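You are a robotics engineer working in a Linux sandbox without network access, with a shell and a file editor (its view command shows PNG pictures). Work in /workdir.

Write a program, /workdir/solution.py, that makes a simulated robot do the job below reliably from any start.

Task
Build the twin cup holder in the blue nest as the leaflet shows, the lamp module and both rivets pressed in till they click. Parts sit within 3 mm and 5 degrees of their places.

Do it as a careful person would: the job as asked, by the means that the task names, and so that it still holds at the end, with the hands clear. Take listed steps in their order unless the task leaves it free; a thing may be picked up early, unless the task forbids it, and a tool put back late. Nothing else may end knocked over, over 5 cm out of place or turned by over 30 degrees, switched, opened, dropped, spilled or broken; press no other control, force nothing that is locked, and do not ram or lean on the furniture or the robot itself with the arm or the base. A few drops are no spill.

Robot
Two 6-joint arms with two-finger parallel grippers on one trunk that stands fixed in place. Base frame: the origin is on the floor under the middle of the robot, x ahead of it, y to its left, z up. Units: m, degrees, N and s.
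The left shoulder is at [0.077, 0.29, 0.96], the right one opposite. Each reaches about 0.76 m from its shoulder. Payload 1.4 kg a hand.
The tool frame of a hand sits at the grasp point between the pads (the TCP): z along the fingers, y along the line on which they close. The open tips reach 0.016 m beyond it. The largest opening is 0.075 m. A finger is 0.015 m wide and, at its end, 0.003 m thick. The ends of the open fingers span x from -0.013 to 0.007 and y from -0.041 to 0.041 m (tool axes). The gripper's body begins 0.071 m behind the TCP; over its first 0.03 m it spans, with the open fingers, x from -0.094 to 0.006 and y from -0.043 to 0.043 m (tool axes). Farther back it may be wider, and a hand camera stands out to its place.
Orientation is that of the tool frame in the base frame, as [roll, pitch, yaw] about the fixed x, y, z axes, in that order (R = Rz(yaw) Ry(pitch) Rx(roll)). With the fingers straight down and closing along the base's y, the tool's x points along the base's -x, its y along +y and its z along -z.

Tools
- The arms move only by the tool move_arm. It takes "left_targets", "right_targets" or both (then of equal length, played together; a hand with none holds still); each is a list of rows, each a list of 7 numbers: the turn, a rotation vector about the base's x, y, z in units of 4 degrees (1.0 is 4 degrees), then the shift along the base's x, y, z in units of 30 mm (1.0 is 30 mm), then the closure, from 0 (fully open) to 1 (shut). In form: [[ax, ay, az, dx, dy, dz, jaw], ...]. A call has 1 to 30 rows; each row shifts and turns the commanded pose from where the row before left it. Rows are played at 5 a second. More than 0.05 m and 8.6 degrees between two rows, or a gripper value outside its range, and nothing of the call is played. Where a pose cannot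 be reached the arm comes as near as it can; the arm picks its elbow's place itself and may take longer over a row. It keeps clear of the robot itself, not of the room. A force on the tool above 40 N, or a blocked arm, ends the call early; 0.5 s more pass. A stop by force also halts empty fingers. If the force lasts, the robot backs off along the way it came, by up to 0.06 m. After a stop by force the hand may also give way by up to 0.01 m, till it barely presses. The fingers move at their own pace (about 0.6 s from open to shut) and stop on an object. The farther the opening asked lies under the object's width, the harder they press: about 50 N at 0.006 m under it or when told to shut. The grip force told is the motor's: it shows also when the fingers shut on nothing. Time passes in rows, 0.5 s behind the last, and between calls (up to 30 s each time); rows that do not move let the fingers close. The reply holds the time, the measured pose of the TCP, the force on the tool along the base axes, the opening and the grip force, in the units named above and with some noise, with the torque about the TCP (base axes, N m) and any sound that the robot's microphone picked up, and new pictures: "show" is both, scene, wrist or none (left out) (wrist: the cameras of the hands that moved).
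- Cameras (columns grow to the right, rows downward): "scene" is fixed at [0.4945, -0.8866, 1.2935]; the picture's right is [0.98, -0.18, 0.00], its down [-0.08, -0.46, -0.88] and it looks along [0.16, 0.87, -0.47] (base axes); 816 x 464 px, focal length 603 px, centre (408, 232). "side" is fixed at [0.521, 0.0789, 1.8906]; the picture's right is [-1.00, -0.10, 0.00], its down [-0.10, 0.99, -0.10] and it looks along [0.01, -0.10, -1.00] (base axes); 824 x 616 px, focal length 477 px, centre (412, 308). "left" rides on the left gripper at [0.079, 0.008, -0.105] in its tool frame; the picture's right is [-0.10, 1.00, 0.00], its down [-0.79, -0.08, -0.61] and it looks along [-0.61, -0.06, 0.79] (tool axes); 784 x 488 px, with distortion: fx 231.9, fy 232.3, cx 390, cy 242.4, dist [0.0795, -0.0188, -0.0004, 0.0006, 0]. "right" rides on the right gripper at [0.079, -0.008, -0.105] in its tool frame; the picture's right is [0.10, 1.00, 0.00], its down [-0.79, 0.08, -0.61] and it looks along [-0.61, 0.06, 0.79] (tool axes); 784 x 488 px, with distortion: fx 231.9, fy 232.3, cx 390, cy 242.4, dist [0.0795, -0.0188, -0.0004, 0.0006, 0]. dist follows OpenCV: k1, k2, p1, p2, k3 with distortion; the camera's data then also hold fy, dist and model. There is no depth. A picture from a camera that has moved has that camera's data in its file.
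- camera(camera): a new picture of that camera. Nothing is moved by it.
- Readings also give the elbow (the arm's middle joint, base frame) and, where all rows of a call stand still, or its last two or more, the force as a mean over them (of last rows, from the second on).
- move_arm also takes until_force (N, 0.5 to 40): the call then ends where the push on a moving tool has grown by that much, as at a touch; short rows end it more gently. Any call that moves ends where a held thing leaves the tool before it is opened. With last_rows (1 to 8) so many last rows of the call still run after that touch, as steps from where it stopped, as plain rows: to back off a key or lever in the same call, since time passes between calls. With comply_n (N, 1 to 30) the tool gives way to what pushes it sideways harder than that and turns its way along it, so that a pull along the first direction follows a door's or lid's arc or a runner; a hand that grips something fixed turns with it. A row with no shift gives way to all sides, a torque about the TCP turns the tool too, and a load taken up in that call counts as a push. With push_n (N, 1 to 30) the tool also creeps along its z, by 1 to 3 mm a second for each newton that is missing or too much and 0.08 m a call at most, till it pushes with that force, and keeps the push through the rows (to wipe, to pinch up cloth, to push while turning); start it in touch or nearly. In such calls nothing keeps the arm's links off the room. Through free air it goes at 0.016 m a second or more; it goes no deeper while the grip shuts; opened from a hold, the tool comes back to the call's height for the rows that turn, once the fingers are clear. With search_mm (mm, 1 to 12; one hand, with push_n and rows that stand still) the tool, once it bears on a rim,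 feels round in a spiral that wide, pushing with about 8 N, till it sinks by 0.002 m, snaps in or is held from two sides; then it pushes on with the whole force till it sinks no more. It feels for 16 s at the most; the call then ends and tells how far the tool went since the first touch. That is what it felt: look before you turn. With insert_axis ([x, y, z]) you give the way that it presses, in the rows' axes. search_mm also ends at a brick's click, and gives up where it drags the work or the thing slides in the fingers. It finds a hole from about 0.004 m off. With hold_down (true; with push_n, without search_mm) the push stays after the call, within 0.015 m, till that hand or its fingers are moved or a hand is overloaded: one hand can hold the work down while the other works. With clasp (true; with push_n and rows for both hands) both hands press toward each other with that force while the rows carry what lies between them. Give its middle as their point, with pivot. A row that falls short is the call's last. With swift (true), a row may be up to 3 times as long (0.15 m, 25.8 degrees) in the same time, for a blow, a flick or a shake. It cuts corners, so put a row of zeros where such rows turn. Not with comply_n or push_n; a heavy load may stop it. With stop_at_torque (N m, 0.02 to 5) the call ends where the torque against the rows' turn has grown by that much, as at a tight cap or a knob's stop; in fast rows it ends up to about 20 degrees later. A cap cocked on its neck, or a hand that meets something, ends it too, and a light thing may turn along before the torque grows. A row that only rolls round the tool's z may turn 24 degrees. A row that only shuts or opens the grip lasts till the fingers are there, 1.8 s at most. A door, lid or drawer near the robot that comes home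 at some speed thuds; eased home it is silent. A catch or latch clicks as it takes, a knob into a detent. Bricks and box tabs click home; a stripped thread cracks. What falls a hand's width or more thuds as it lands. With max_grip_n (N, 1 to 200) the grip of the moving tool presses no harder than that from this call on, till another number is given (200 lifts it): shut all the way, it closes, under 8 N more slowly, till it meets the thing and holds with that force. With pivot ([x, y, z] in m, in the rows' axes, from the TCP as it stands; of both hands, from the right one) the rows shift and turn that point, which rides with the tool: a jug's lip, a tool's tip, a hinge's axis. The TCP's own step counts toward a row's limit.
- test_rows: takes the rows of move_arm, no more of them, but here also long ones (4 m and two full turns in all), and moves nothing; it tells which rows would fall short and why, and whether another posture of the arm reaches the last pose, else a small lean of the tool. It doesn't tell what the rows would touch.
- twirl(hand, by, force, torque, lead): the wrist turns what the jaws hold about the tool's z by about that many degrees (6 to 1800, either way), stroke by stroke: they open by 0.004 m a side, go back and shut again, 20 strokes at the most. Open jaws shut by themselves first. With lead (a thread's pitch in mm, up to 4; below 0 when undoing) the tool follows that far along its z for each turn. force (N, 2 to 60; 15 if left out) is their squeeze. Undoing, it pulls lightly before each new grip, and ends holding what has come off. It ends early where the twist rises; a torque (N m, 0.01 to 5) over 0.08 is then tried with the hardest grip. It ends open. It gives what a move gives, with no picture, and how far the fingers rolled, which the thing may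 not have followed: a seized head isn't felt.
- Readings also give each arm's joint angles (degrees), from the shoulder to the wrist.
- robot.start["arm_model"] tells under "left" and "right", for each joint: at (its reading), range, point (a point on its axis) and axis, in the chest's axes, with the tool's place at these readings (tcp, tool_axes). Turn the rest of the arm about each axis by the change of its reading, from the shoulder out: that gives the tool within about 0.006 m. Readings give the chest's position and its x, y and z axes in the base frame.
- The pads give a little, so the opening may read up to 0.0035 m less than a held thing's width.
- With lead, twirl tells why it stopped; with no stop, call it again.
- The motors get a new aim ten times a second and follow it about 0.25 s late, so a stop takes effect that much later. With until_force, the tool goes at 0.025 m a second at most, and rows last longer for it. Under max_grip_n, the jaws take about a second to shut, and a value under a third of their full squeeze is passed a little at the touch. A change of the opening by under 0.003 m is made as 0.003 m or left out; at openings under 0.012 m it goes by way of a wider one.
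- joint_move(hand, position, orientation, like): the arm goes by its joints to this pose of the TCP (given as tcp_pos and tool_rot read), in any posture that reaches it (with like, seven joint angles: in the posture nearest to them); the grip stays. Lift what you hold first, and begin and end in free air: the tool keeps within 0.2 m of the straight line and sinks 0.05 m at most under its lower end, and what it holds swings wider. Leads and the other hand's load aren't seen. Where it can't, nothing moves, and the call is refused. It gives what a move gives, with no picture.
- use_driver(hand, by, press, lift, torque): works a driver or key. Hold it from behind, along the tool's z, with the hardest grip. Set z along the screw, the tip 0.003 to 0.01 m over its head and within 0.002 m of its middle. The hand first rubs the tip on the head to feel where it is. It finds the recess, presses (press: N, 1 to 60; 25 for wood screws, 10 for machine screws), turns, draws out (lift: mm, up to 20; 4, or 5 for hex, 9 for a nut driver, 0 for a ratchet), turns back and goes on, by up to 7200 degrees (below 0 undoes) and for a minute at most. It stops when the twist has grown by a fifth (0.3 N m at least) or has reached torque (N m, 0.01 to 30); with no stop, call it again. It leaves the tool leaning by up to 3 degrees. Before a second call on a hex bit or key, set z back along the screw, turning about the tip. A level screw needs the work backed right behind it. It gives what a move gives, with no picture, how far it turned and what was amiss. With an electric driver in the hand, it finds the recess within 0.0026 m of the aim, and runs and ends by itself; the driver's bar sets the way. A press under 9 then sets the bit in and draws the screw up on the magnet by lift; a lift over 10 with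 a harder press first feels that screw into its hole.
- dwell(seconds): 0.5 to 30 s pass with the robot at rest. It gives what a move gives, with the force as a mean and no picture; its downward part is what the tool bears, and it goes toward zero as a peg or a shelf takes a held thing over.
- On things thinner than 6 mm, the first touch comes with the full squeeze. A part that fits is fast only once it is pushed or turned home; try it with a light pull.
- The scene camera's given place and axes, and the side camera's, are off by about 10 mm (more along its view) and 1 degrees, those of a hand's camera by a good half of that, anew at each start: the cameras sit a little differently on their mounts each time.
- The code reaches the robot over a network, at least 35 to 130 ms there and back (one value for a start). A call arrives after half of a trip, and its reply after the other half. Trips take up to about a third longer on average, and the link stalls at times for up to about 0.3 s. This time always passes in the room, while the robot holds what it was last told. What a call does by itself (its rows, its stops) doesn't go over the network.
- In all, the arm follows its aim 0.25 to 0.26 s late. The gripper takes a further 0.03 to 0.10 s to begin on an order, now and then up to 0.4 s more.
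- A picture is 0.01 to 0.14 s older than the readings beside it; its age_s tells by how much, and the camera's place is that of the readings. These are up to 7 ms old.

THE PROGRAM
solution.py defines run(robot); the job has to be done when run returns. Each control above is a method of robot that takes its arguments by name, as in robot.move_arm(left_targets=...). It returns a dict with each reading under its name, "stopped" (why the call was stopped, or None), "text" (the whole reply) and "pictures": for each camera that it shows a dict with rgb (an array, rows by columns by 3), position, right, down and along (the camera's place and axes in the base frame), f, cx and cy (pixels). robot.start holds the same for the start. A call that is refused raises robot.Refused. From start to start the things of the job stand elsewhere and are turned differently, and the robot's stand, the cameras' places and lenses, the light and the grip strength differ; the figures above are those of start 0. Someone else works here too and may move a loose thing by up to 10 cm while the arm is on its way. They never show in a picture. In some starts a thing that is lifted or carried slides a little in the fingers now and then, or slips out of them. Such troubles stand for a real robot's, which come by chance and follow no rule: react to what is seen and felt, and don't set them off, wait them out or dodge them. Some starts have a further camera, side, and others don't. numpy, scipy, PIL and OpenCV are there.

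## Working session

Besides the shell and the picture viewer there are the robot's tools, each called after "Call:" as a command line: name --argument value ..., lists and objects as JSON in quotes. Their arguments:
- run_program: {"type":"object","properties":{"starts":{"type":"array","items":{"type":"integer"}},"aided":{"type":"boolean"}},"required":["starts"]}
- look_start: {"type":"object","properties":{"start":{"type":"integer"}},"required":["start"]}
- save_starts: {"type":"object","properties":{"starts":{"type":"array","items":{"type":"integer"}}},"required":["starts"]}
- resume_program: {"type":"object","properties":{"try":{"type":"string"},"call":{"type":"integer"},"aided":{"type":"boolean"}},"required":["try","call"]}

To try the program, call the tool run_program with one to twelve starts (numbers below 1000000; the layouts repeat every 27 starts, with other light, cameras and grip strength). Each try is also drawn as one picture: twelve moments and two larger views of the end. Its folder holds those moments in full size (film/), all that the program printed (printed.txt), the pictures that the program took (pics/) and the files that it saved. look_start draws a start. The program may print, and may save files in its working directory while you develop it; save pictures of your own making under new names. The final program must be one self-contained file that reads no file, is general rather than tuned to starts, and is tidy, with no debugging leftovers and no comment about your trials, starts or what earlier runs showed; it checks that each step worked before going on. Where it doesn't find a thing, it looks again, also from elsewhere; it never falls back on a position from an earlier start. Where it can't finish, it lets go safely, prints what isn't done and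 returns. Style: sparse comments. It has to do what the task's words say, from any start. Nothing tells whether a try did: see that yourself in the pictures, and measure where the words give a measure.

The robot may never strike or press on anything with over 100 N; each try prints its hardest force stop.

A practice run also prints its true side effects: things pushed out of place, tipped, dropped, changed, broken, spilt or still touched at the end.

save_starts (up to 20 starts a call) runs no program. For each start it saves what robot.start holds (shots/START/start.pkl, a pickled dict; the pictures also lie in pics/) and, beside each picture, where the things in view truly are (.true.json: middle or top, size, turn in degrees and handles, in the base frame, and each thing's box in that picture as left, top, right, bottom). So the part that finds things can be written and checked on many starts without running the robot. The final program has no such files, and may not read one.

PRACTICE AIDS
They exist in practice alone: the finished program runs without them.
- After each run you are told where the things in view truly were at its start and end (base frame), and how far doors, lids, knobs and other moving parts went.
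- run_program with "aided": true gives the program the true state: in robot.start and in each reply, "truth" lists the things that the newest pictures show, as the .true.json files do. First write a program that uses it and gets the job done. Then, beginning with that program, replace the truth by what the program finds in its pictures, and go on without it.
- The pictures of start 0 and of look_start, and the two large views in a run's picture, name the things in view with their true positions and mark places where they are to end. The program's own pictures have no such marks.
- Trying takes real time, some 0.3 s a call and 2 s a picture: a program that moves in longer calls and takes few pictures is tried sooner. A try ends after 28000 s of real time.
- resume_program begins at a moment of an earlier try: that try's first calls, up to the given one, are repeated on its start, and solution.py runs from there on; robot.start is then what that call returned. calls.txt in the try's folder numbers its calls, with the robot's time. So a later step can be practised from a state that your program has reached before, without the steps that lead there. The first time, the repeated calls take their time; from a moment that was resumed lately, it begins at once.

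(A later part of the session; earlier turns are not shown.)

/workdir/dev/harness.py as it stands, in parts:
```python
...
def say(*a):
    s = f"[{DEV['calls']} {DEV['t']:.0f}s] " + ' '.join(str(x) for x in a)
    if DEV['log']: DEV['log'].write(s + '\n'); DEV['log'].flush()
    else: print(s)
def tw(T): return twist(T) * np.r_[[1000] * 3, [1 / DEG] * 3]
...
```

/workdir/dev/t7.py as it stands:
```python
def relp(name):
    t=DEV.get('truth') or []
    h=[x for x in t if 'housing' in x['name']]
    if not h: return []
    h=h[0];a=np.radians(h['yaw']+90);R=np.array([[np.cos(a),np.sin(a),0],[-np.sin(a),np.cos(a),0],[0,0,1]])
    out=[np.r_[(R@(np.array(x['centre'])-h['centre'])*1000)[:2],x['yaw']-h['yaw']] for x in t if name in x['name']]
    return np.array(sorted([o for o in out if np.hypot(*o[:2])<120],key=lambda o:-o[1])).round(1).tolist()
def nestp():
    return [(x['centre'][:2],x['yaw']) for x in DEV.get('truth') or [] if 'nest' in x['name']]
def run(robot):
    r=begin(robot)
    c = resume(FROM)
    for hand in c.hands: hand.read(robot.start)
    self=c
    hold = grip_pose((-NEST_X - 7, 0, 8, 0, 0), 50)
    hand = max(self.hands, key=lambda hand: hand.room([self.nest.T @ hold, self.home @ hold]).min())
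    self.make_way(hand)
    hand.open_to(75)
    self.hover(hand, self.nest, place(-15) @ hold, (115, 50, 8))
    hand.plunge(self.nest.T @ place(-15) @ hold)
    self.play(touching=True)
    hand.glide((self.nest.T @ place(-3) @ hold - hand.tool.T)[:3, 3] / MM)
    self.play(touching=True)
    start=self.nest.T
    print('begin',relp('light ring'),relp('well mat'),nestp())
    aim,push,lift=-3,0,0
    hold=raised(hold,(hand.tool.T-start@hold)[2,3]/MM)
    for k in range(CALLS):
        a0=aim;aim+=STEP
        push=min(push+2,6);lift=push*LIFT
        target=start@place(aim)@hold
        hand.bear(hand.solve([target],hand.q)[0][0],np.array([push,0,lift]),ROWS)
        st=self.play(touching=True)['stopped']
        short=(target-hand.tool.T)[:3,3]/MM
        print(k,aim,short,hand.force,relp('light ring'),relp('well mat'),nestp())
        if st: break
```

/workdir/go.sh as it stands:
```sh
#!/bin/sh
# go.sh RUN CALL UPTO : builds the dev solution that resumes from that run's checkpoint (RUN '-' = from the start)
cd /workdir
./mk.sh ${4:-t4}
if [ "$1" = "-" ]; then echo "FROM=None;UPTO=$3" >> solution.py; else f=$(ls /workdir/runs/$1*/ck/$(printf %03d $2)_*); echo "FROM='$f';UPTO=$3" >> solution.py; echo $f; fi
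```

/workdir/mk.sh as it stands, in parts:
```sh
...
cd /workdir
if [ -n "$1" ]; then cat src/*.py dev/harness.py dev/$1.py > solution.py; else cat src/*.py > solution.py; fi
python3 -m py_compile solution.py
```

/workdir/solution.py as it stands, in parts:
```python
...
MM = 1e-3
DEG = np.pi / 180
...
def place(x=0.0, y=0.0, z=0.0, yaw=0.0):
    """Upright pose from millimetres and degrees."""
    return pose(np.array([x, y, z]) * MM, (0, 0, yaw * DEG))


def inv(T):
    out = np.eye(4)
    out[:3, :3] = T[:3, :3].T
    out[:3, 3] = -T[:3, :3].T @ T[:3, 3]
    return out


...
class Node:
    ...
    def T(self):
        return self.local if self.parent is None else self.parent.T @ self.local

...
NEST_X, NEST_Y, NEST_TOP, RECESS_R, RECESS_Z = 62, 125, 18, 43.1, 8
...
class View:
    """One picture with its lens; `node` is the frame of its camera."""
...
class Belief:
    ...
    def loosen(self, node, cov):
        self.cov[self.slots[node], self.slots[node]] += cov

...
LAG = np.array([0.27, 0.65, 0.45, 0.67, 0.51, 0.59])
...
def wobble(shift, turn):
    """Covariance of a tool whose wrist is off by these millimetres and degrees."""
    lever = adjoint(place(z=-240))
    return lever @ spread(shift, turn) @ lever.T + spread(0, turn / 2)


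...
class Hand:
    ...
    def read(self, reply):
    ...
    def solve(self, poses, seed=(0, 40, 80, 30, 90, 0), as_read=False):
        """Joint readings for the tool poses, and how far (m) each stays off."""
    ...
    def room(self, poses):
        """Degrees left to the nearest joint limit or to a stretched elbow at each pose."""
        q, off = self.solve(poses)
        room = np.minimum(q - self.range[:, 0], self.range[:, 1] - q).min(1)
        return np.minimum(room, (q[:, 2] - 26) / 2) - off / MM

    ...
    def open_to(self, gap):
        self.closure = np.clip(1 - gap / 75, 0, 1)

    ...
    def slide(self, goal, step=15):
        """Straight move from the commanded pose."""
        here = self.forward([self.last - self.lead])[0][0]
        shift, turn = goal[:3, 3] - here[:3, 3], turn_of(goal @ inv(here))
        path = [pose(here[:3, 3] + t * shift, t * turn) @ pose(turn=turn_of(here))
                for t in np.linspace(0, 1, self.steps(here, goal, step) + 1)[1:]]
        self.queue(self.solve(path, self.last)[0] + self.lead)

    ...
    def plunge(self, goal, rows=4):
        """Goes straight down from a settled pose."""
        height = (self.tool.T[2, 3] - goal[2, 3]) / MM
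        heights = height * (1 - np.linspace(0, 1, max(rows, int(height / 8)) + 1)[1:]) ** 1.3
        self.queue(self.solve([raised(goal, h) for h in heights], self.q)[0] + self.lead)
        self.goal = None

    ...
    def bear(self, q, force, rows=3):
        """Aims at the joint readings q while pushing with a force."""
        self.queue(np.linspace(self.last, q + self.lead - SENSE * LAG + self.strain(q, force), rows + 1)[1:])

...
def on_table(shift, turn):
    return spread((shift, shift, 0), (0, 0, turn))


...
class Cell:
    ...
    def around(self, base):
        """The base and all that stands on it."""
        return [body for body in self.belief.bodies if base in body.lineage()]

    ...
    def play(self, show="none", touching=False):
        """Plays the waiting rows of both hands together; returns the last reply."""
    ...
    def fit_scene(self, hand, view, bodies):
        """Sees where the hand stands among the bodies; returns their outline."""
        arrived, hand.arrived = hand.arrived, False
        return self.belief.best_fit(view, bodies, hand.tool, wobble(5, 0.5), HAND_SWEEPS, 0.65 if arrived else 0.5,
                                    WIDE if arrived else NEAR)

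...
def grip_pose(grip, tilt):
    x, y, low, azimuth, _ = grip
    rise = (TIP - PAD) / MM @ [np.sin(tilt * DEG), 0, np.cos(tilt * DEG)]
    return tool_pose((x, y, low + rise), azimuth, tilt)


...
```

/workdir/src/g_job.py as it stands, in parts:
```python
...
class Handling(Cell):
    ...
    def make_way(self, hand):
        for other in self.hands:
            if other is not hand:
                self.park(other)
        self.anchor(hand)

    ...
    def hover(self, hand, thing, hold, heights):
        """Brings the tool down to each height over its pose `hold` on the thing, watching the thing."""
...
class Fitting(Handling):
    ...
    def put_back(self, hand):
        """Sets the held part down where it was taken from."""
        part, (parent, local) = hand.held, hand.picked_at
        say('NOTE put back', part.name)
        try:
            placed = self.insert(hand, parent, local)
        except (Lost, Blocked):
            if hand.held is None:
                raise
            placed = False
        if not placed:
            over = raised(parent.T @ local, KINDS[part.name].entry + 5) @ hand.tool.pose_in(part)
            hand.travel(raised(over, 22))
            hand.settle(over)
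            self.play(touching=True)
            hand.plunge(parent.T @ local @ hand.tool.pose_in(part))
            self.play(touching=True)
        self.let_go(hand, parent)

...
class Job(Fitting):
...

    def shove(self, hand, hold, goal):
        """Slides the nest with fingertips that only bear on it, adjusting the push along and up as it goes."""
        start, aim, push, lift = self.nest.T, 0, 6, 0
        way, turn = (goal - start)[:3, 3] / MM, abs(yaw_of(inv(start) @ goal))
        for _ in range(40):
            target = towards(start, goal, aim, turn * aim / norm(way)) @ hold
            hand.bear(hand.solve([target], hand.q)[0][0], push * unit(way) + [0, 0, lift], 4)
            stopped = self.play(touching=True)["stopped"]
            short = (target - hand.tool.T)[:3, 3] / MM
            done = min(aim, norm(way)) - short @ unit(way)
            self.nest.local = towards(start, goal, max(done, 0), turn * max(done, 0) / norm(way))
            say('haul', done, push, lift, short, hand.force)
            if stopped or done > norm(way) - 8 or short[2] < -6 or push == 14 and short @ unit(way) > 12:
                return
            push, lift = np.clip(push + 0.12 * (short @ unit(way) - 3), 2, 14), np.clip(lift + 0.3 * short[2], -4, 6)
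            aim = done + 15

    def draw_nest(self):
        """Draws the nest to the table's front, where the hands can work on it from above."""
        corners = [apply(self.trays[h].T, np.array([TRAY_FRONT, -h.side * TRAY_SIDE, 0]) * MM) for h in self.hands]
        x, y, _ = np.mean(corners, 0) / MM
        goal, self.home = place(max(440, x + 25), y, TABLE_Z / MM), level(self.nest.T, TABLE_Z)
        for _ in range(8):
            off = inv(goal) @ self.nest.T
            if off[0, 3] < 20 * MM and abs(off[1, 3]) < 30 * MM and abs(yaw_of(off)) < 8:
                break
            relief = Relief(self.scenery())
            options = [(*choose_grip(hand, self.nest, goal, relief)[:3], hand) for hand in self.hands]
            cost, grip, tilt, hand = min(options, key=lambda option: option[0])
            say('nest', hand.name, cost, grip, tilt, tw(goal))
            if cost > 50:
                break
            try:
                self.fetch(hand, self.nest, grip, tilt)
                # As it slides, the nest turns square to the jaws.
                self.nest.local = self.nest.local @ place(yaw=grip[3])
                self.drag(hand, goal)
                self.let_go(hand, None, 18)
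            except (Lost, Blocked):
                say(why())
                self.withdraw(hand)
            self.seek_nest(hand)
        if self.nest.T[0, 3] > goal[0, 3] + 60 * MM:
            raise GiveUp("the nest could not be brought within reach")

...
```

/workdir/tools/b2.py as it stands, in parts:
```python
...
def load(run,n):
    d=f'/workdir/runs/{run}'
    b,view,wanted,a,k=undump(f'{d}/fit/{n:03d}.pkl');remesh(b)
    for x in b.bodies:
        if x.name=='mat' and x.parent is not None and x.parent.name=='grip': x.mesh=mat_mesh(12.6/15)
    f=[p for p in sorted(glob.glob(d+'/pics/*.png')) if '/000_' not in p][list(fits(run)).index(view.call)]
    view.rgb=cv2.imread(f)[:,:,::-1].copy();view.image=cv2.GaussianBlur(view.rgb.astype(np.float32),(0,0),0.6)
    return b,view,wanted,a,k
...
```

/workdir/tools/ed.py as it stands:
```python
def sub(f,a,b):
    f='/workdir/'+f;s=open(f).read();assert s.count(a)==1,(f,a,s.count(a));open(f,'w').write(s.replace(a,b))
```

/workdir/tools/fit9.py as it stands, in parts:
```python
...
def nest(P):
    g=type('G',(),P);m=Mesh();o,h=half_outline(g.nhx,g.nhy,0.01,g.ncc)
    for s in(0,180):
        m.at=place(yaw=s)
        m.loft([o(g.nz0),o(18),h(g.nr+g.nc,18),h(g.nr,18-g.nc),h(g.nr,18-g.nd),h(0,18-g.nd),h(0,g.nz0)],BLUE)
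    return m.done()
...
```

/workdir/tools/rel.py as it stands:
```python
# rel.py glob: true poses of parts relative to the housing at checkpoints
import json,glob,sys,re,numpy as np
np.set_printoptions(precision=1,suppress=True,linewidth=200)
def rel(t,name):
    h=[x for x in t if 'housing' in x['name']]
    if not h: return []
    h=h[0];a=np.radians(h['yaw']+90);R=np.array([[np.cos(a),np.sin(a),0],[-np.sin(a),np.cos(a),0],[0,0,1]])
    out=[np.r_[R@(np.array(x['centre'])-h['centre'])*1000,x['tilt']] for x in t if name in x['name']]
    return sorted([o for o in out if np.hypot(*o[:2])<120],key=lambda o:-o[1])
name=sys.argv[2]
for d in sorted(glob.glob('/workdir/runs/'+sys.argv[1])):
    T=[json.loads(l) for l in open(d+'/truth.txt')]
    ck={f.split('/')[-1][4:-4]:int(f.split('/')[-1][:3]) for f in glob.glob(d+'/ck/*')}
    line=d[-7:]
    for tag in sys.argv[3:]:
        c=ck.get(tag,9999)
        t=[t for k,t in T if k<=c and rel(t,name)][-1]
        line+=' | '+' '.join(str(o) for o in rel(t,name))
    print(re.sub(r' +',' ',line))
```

Call:
resume_program --try "028_start22" --call 263 --aided true

```text
start 22: the program ran to its end; ended at 741 s after 19 calls; force stops 0; side effects: ch housing is still touched; ch trim is still touched; picture: runs/031_start22/film.png
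truly, at the start (base frame, m): assembly nest middle [0.641, 0.09, 0.749], turned -87.0 degrees; holder housing middle [0.685, 0.375, 0.798], turned -93.0 degrees; trim plate middle [0.677, -0.225, 0.773], turned -96.0 degrees; well mat middle [0.556, 0.469, 0.774], turned -93.0 degrees; light ring middle [0.55, 0.358, 0.773], turned -93.0 degrees; centring finger middle [0.464, 0.476, 0.774], turned -93.0 degrees; centring finger middle [0.461, 0.421, 0.774], turned -93.0 degrees; centring finger middle [0.458, 0.366, 0.774], turned -93.0 degrees; well mat middle [0.554, -0.124, 0.774], turned -96.0 degrees; light ring middle [0.542, -0.234, 0.773], turned -96.0 degrees; centring finger middle [0.462, -0.111, 0.774], turned -96.0 degrees; centring finger middle [0.456, -0.166, 0.774], turned -96.0 degrees; centring finger middle [0.45, -0.22, 0.774], turned -96.0 degrees; push rivet middle [0.546, 0.272, 0.758], turned -93.0 degrees; push rivet middle [0.532, -0.32, 0.758], turned -96.0 degrees; lamp module middle [0.449, -0.285, 0.761], turned -96.0 degrees
truly, at the end (base frame, m): assembly nest middle [0.501, 0.099, 0.749], turned -90.0 degrees; holder housing middle [0.506, 0.1, 0.79], turned -90.0 degrees; trim plate middle [0.512, 0.099, 0.825], turned -90.0 degrees; well mat middle [0.503, 0.155, 0.769], turned -90.0 degrees; light ring middle [0.51, 0.153, 0.815], turned -90.0 degrees; centring finger middle [0.472, 0.134, 0.804], turned 120.0 degrees; centring finger middle [0.508, 0.197, 0.799], turned 0.0 degrees; well mat middle [0.503, 0.042, 0.77], turned -92.0 degrees; light ring middle [0.51, 0.045, 0.815], turned -135.0 degrees; centring finger middle [0.544, 0.065, 0.794], turned -60.0 degrees; centring finger middle [0.472, 0.065, 0.804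], turned 60.0 degrees; centring finger middle [0.508, 0.002, 0.799], turned -180.0 degrees; push rivet middle [0.549, 0.1, 0.82], turned -120.0 degrees; push rivet middle [0.474, 0.1, 0.831], turned -46.0 degrees; holder parts board middle [0.584, -0.215, 0.754], turned -96.0 degrees; holder parts board middle [0.591, 0.38, 0.754], turned -93.0 degrees
begin [[0.0, 55.0, 1.0], [0.0, -55.0, -45.0]] [[-1.0, 55.0, 1.0], [-1.0, -58.0, -1.0]] [([0.462, 0.098], -90.0)]
0 2 [ 0.28 -0.26 -2.28] [-4.4 -1.7  0.3] [[0.0, 55.0, 1.0], [0.0, -55.0, -45.0]] [[-1.0, 55.0, 1.0], [-1.0, -58.0, -1.0]] [([0.462, 0.098], -90.0)]
1 7 [ 3.98 -0.47 -2.69] [-10.8   2.2   2.1] [[0.0, 55.0, 1.0], [0.0, -55.0, -45.0]] [[-1.0, 55.0, 1.0], [-1.0, -58.0, -1.0]] [([0.462, 0.098], -90.0)]
2 12 [-1.08  1.88 -9.25] [-11.    2.4   2.9] [[0.0, 55.0, 1.0], [-1.0, -54.0, -45.0]] [[-1.0, 56.0, 1.0], [-1.0, -57.0, -2.0]] [([0.467, 0.098], -90.0)]
3 17 [-11.78  15.06 -21.51] [-8.8 -0.5  0.2] [[5.0, 54.0, 0.0], [4.0, -55.0, -45.0]] [[-2.0, 55.0, 0.0], [-3.0, -58.0, -2.0]] [([0.47, 0.098], -90.0)]
4 22 [ -7.48  14.74 -20.22] [-13.7   1.6   3.2] [[5.0, 54.0, 0.0], [4.0, -55.0, -45.0]] [[-2.0, 55.0, 0.0], [-3.0, -57.0, -2.0]] [([0.47, 0.098], -90.0)]
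5 27 [ -8.37  14.36 -21.52] [-12.7   1.    4.7] [[4.1, 54.1, 1.0], [5.0, -54.9, -44.0]] [[-3.0, 56.0, 1.0], [-3.0, -57.1, -1.0]] [([0.475, 0.098], -91.0)]
6 32 [ -7.76  14.37 -22.03] [-13.4   2.5   4.7] [[4.1, 53.1, 1.0], [5.0, -54.9, -45.0]] [[-3.0, 55.0, 1.0], [-3.0, -58.1, -2.0]] [([0.479, 0.098], -91.0)]
7 37 [ -7.15  14.18 -21.24] [-14.    1.1   3.8] [[4.1, 53.1, 1.0], [5.0, -54.9, -44.0]] [[-3.0, 55.0, 1.0], [-3.0, -57.1, -2.0]] [([0.483, 0.099], -91.0)]
8 42 [ -6.95  13.99 -21.04] [-13.8   1.8   3.5] [[5.0, 53.0, 0.0], [4.0, -55.0, -45.0]] [[-2.0, 55.0, 0.0], [-4.0, -57.0, -3.0]] [([0.488, 0.099], -90.0)]
9 47 [ -6.74  14.3  -20.74] [-14.4   1.1   5. ] [[4.0, 54.0, 0.0], [4.0, -54.0, -45.0]] [[-3.0, 56.0, 0.0], [-4.0, -57.0, -2.0]] [([0.493, 0.099], -90.0)]
10 52 [ -5.23  14.2  -21.04] [-14.9   1.1   5.2] [[5.0, 54.0, 0.0], [4.0, -54.0, -45.0]] [[-2.0, 56.0, 0.0], [-4.0, -57.0, -2.0]] [([0.496, 0.099], -90.0)]
11 57 [ -5.32  14.42 -20.75] [-15.2   2.7   5.8] [[4.0, 53.0, 0.0], [4.0, -55.0, -45.0]] [[-3.0, 55.0, 0.0], [-3.0, -58.0, -2.0]] [([0.501, 0.099], -90.0)]
```

```bash
cd /workdir && for d in runs/028_start*; do echo -n "$d: "; grep -E "INSTALL (lamp|rivet)|\] press|snap" $d/log.txt | awk '{if($3=="INSTALL"){printf " | %s t%s:",$4,$12}else if($3=="press"){printf " %s",$4}else printf " *"}'; echo; done; grep -h "INSTALL" runs/028_start22/log.txt | cut -c1-120; python3 - <<'EOF'
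import json,glob
out=[]
for s in range(27):
    fs=glob.glob(f'/workdir/shots/{s}/**/*.true.json',recursive=True)
    for f in fs:
        t=json.load(open(f))
        t=t if isinstance(t,list) else t.get('things',t)
        n=[x for x in t if 'nest' in x['name']]
        if n: out.append((s,n[0]['centre'][:2],n[0]['yaw']+90));break
print(out)
EOF
```

```text
runs/028_start11:  | lamp t13: 7 13 * 18 | rivet t25: 7 13 * 18 | rivet t10: 7 13 * 18
runs/028_start12:  | lamp t37: 7 * 13 | rivet t16: 7 13 * 18 | rivet t25: 7 13 * 18
runs/028_start16:  | lamp t13: 7 13 * 18 | rivet t25: 7 13 * 18 | rivet t19: 7 13 * 18
runs/028_start17:  | lamp t10: 7 13 * 18 | rivet t25: 7 13 * 18 | rivet t10: 7 13 * 18
runs/028_start20:  | lamp t10: 7 13 * 18 | rivet t28: 7 13 * 18 | rivet t13: 7 13 * 18
runs/028_start21:  | lamp t16: 7 13 * 18 | rivet t19: 7 13 * 18 | rivet t10: 7 13 * 18
runs/028_start22:  | lamp t37: 7 13 * 18 | rivet t13: 7 * 13 | rivet t25: 7 13 * 18
runs/028_start24:  | lamp t37: 7 13 * 18 | rivet t13: 7 13 * 18 | rivet t25: 7 13 * 18
runs/028_start25:  | lamp t19: 7 13 * 18 | rivet t19: 7 13 * 18 | rivet t13: 7 13 * 18
runs/028_start26:  | lamp t49: 7 13 * 18 | rivet t10: 7 13 * 18 | rivet t34: 7 13 * 18
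runs/028_start4:  | lamp t10: 7 13 * 18 | rivet t22: 7 13 18 * 22 | rivet t10: | rivet t10: | rivet t10: 7 13 18 22 26 30 34 | rivet t19: | rivet t19: 7 13 * 18
runs/028_start8:  | lamp t28: 7 13 * 18 | rivet t13: 7 13 * 18 | rivet t19: 7 13 * 18
[23 51s] INSTALL housing left 5.636834056170716 (0, 0, 38, 0, 37) 43 0.0 0.0
[40 92s] INSTALL mat left 4.25 (22.5, 0, 9, 0, 14) 34 0.0 0.0
[52 123s] INSTALL mat right 4.25 (22.5, 0, 9, 0, 14) 34 0.0 0.0
[64 154s] INSTALL finger left 1.25 (0, 0, 36, 0, 20) 10 0.0 0.0
[79 193s] INSTALL finger left 1.25 (0, 0, 36, 90, 10) 10 0.0 0.0
[91 222s] INSTALL finger left 1.4279152387053455 (0, 0, 36, 0, 20) 10 0.0 0.0
[105 258s] INSTALL finger right 2.186403713652551 (0, 0, 36, 90, 10) 16 0.0 0.0
[124 307s] INSTALL finger right 7.938200876108173 (0, 0, 36, -90, 10) 16 0.0 0.0
[140 351s] INSTALL finger right 4.140183031987045 (0, 0, 36, 0, 20) 31 0.0 0.0
[154 388s] INSTALL lamp right 4.631098397791801 (0, 0, 1.5, 0, 17.6) 37 0.0 0.0
[171 427s] INSTALL ring left 1.25 (0, 40.8, 1, 0, 3.7) 10 29.999999999999996 29.999999999999996
[185 464s] INSTALL ring right 1.5752587650878604 (0, -40.8, 1, 0, 3.7) 10 0.0 -45.00000000000002
[210 528s] INSTALL plate right 5.0036552805059635 (0, 0, -1.5, 0, 33) 40 0.0 0.0
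[224 565s] INSTALL rivet left 1.7214024509353025 (0, 0, 2, 0, 16) 13 0.0 -30.00000000000003
[243 610s] INSTALL rivet right 3.152031586723195 (0, 0, 2, 0, 16) 25 0.0 45.00000000000001
[(0, [0.648, 0.032], -4.0), (1, [0.598, -0.003], 18.0), (2, [0.681, 0.002], -16.0), (3, [0.639, 0.032], 1.0), (4, [0.616, 0.005], -8.0), (5, [0.597, -0.004], 5.0), (6, [0.597, -0.003], -12.0), (7, [0.666, -0.004], 5.0), (8, [0.64, 0.09], 0.0), (9, [0.59, -0.06], 0.0), (10, [0.64, 0.04], 0.0), (11, [0.534, -0.016], -9.0), (12, [0.692, 0.096], 8.0), (13, [0.668, -0.013], -1.0), (14, [0.603, -0.021], -3.0), (15, [0.563, -0.006], -4.0), (16, [0.647, -0.014], 8.0), (17, [0.59, -0.01], 0.0), (18, [0.613, -0.013], 11.0), (19, [0.59, -0.06], 0.0), (20, [0.59, -0.06], 0.0), (21, [0.625, 0.0], -6.0), (22, [0.641, 0.09], 3.0), (23, [0.655, 0.082], -1.0), (24, [0.644, 0.092], -3.0), (25, [0.64, 0.029], 1.0), (26, [0.64, 0.14], 0.0)]
```

```bash
cd /workdir && sed -e "s/x\['tilt'\]\]/(x['yaw']-h['yaw']+180)%360-180]/" tools/rel.py > tools/rely.py && python3 tools/rely.py '028*' 'well mat' 2mat 14rivet end; ls start0/pics v | head -40
```

```text
start11 | [ -2. 57. -20. 0.] [ -2. -55. -20. 0.] | [ -1. 56. -20. 0.] [ -2. -56. -20. 0.] | [ -2.9 56.1 -20. 1. ] [ -2.2 -55.7 -20. 0. ]
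start12 | [ -1. 56.1 -20. -1. ] [ -1. -57. -20. -2.] | [ -2. 56. -20. 0.] [ -1. -57. -20. -1.] | [ -1.1 56.6 -20. 0. ] [ -1.7 -55.2 -20. -3. ]
start16 | [ -0. 56. -20. 0.] [ -1. -56. -20. 0.] | [ -0. 56. -20. 0.] [ -1. -56. -20. 0.] | [ -2.2 55.5 -20. 1. ] [ -1.8 -55.1 -20. -1. ]
start17 | [ -1. 57. -20. 0.] [ -1. -55. -20. 0.] | [ -1. 56. -20. 0.] [ -1. -55. -20. 0.] | [ -2. 56. -20. 1.] [ -2. -55. -20. -2.]
start20 | [ -0. 55. -20. 2.] [ -2. -56. -20. 0.] | [ 1. 55. -20. 2.] [ -1. -56. -20. 0.] | [ -2. 56. -20. 4.] [ -2. -55. -20. 0.]
start21 | [ -0. 56. -20. -1.] [ -2. -55. -20. 0.] | [ 0. 56. -20. 0.] [ -2. -55. -20. 0.] | [ -1.7 55.6 -20. 2. ] [ -1.4 -55.8 -20. -1. ]
start22 | [ -0. 56. -20. 0.] [ -1. -57. -20. -2.] | [ -1. 55. -20. 1.] [ -1. -58. -20. -1.] | [ -2.1 55.2 -20. 2. ] [ -1.9 -56. -20. -3. ]
start24 | [ -1. 55. -20. 0.] [ 1. -57. -20. -2.] | [ -0. 55. -20. 0.] [ -0. -58. -20. -2.] | [ -1.9 56. -20. 2. ] [ -1.2 -55.2 -20. -2. ]
start25 | [ -2.1 55.1 -20. 0. ] [ -0.9 -55. -20. 0. ] | [ -2.1 55.1 -20. 0. ] [ -0.9 -55. -20. 0. ] | [ -2. 56. -20. 1.] [ -2. -55. -20. -3.]
start26 | [ -1. 55. -20. 0.] [ 0. -58. -20. -4.] | [ -1. 55. -20. 0.] [ 1. -58. -20. -4.] | [ -2.7 55.3 -20. 4. ] [ -1.3 -55.9 -20. -5. ]
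_start4 | [ -1. 56. -20. 0.] [ 0. -56. -20. 0.] | [ 0. 56. -20. 0.] [ 0. -56. -20. 0.] | [ -1.9 56.3 -20. 1. ] [ -2.4 -54.9 -20. -1. ]
_start8 | [ -1. 56. -20. 0.] [ -2. -55. -20. 0.] | [ -1. 56. -20. 0.] [ -2. -56. -20. 0.] | [ -2. 56. -20. 1.] [ -3. -55.1 -20. -2. ]
start0/pics:
000_left.json
000_left.png
000_right.json
000_right.png
000_scene.json
000_scene.png
000_side.json
000_side.png

v:
a.png
m.png
m2.png
scenes.png
```

View /workdir/runs/028_start22/film.png

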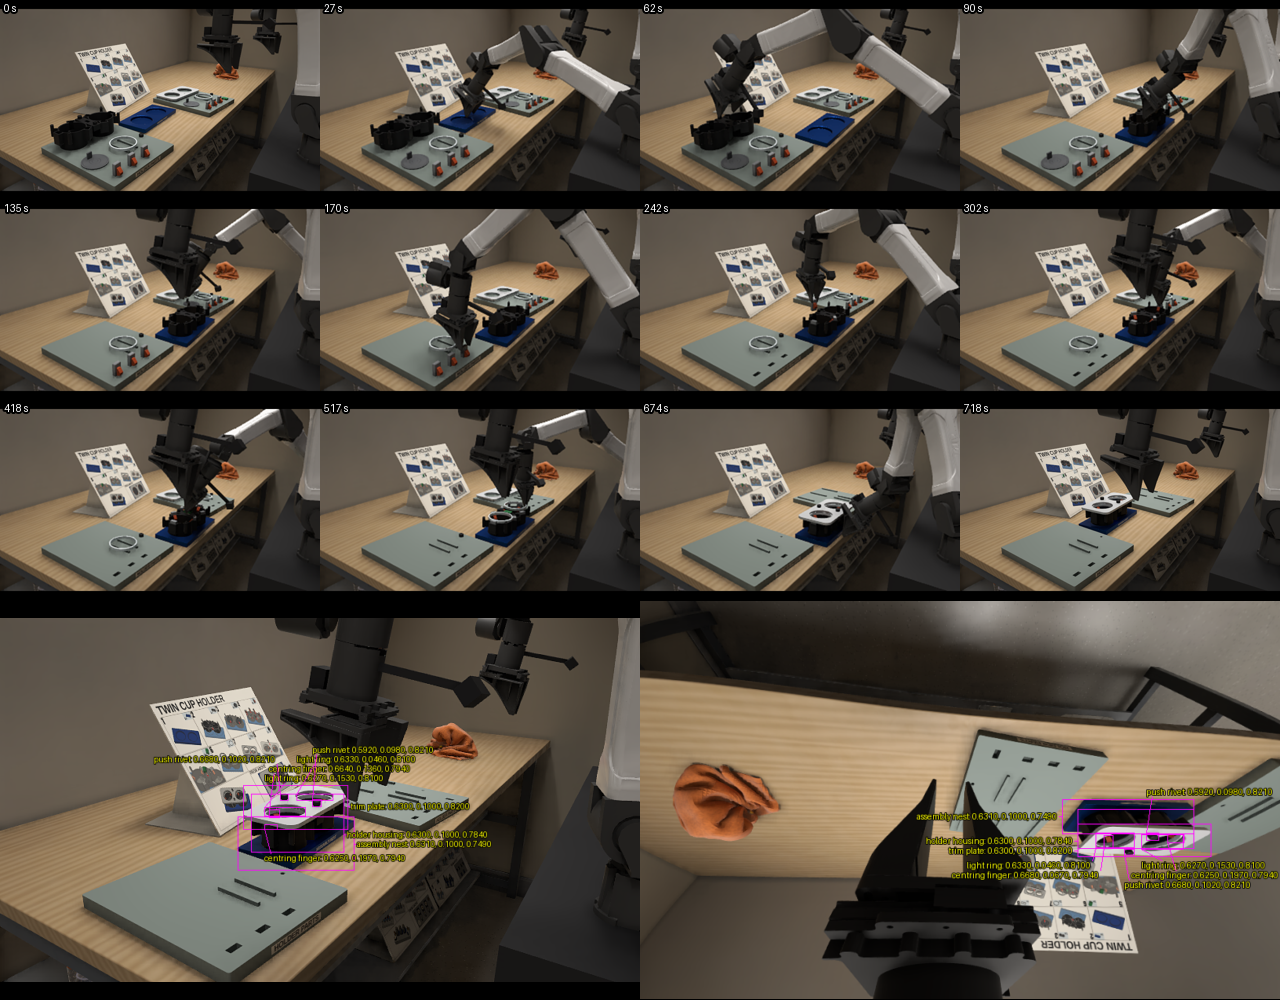

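```bash
cd /workdir && cp -r src old/c8 && cat > /tmp/e.py <<'EOF'
exec(open('tools/ed.py').read())
s=open('src/g_job.py').read()
a=s.index("    def shove(self"); b=s.index("    def draw_nest(self")
s=s[:a]+'''    def shove(self, hand, hold):
        """Steers the nest home with fingertips that only bear on its face, adjusting the push along and up."""
        push, lift = 0, 0
        for _ in range(60):
            way, before = (inv(self.nest.T) @ self.home)[:3, 3] / MM, hand.tool.T
            ahead, aside, up = (inv(self.nest.T) @ before @ inv(hold))[:3, 3] / MM
            say('haul', way, np.array([ahead, aside, up, push, lift]), tw(inv(self.nest.T) @ before @ inv(hold))[3:], hand.force, extra())
            if way[0] < 25 or abs(up) > 6:
                return
            steer = np.clip(np.arctan2(way[1], way[0]) / DEG, -3, 3) * (ahead > -3)
            target = self.nest.T @ place(min(ahead, 0) + STEP, np.clip(aside, -8, 8), 0, steer) @ hold
            q = hand.solve([target], hand.q)[0][0]
            hand.bear(q + LAG * np.tanh(2 * (q - hand.q)), self.nest.T[:3, :3] @ [push, 0, lift], ROWS)
            reached = self.follow(hand, hold)
            short = (inv(self.nest.T) @ target - inv(self.nest.T) @ hand.tool.T)[:3, 3] / MM
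            push = np.clip(push + (4 if push < 4 and reached else 0.25 * (short[0] - 1)) * reached, 0, 14)
            lift = np.clip(lift + 0.2 * short[2], -4, 4)

    def follow(self, hand, hold):
        """Plays a push and sees where it has taken the nest; tells whether the fingertips are on it."""
        before = hand.tool.T
        reply = self.play("wrist")
        ahead = (inv(self.nest.T) @ hand.tool.T @ inv(hold))[0, 3] / MM
        self.nest.local = self.nest.T @ place(max(ahead, 0))
        self.belief.loosen(self.nest, on_table(3, 2))
        self.belief.loosen(hand.tool, wobble(0.6, 0.2))
        self.fit_scene(hand, View(reply["pictures"][hand.name], hand.camera), self.around(self.nest))
        return (inv(self.nest.T) @ hand.tool.T @ inv(hold))[0, 3] > -3 * MM

'''+s[b:]
a=s.index("        hold = grip_pose((-NEST_X - 7"); b=s.index("            except (Lost, Blocked):",a)
s=s[:a]+'''        hold = grip_pose((-NEST_X - 7, 0, 5, 0, 0), 50)
        for _ in range(6):
            if self.home is None or (self.home - self.nest.T)[0, 3] < 35 * MM:
                break
            hand = max(self.hands, key=lambda hand: hand.room([self.nest.T @ hold, self.home @ hold]).min())
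            try:
                self.make_way(hand)
                hand.open_to(75)
                self.hover(hand, self.nest, place(-15) @ hold, (115, 50, 8))
                hand.plunge(self.nest.T @ place(-15) @ hold)
                self.play(touching=True)
                self.shove(hand, hold)
                hand.bear(hand.solve([self.nest.T @ place(-25, 0, 8) @ hold], hand.q)[0][0], np.zeros(3), 4)
                hand.slide(self.nest.T @ place(-45, 0, 100) @ hold)
                self.play(touching=True)
'''+s[b:]
open('src/g_job.py','w').write(s)
h=open('dev/harness.py').read()
t=open('dev/t7.py').read()
h+=t[:t.index('def run(')]+"def extra(): return str(relp('light ring'))+str(relp('well mat'))+str(nestp())\n"
open('dev/harness.py','w').write(h)
EOF
python3 /tmp/e.py; ./go.sh 028_start22 263 16; echo "STEP=8;ROWS=5" >> solution.py
```

```text
/workdir/runs/028_start22/ck/263_14rivet.pkl
```

Call:
resume_program --try "028_start22" --call 263 --aided true

```text
start 22: the program ran to its end; ended at 1084 s after 194 calls; force stops 0; side effects: none; picture: runs/032_start22/film.png
truly, at the start (base frame, m): assembly nest middle [0.641, 0.09, 0.749], turned -87.0 degrees; holder housing middle [0.685, 0.375, 0.798], turned -93.0 degrees; trim plate middle [0.677, -0.225, 0.773], turned -96.0 degrees; well mat middle [0.556, 0.469, 0.774], turned -93.0 degrees; light ring middle [0.55, 0.358, 0.773], turned -93.0 degrees; centring finger middle [0.464, 0.476, 0.774], turned -93.0 degrees; centring finger middle [0.461, 0.421, 0.774], turned -93.0 degrees; centring finger middle [0.458, 0.366, 0.774], turned -93.0 degrees; well mat middle [0.554, -0.124, 0.774], turned -96.0 degrees; light ring middle [0.542, -0.234, 0.773], turned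 -96.0 degrees; centring finger middle [0.462, -0.111, 0.774], turned -96.0 degrees; centring finger middle [0.456, -0.166, 0.774], turned -96.0 degrees; centring finger middle [0.45, -0.22, 0.774], turned -96.0 degrees; push rivet middle [0.546, 0.272, 0.758], turned -93.0 degrees; push rivet middle [0.532, -0.32, 0.758], turned -96.0 degrees; lamp module middle [0.449, -0.285, 0.761], turned -96.0 degrees
truly, at the end (base frame, m): assembly nest middle [0.539, 0.093, 0.749], turned -92.0 degrees; holder housing middle [0.54, 0.093, 0.784], turned -92.0 degrees; trim plate middle [0.54, 0.093, 0.82], turned -92.0 degrees; well mat middle [0.54, 0.149, 0.764], turned -90.0 degrees; light ring middle [0.542, 0.146, 0.81], turned -92.0 degrees; centring finger middle [0.578, 0.126, 0.794], turned -122.0 degrees; centring finger middle [0.543, 0.191, 0.794], turned -2.0 degrees; well mat middle [0.537, 0.037, 0.764], turned -94.0 degrees; light ring middle [0.539, 0.039, 0.81], turned -136.0 degrees; centring finger middle [0.576, 0.057, 0.794], turned -62.0 degrees; centring finger middle [0.537, -0.005, 0.794], turned 178.0 degrees; push rivet middle [0.578, 0.092, 0.821], turned -122.0 degrees; push rivet middle [0.502, 0.094, 0.821], turned -47.0 degrees; holder parts board middle [0.591, 0.38, 0.754], turned -93.0 degrees; holder parts board middle [0.584, -0.215, 0.754], turned -96.0 degrees
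Not done: the nest is not back in its place
```

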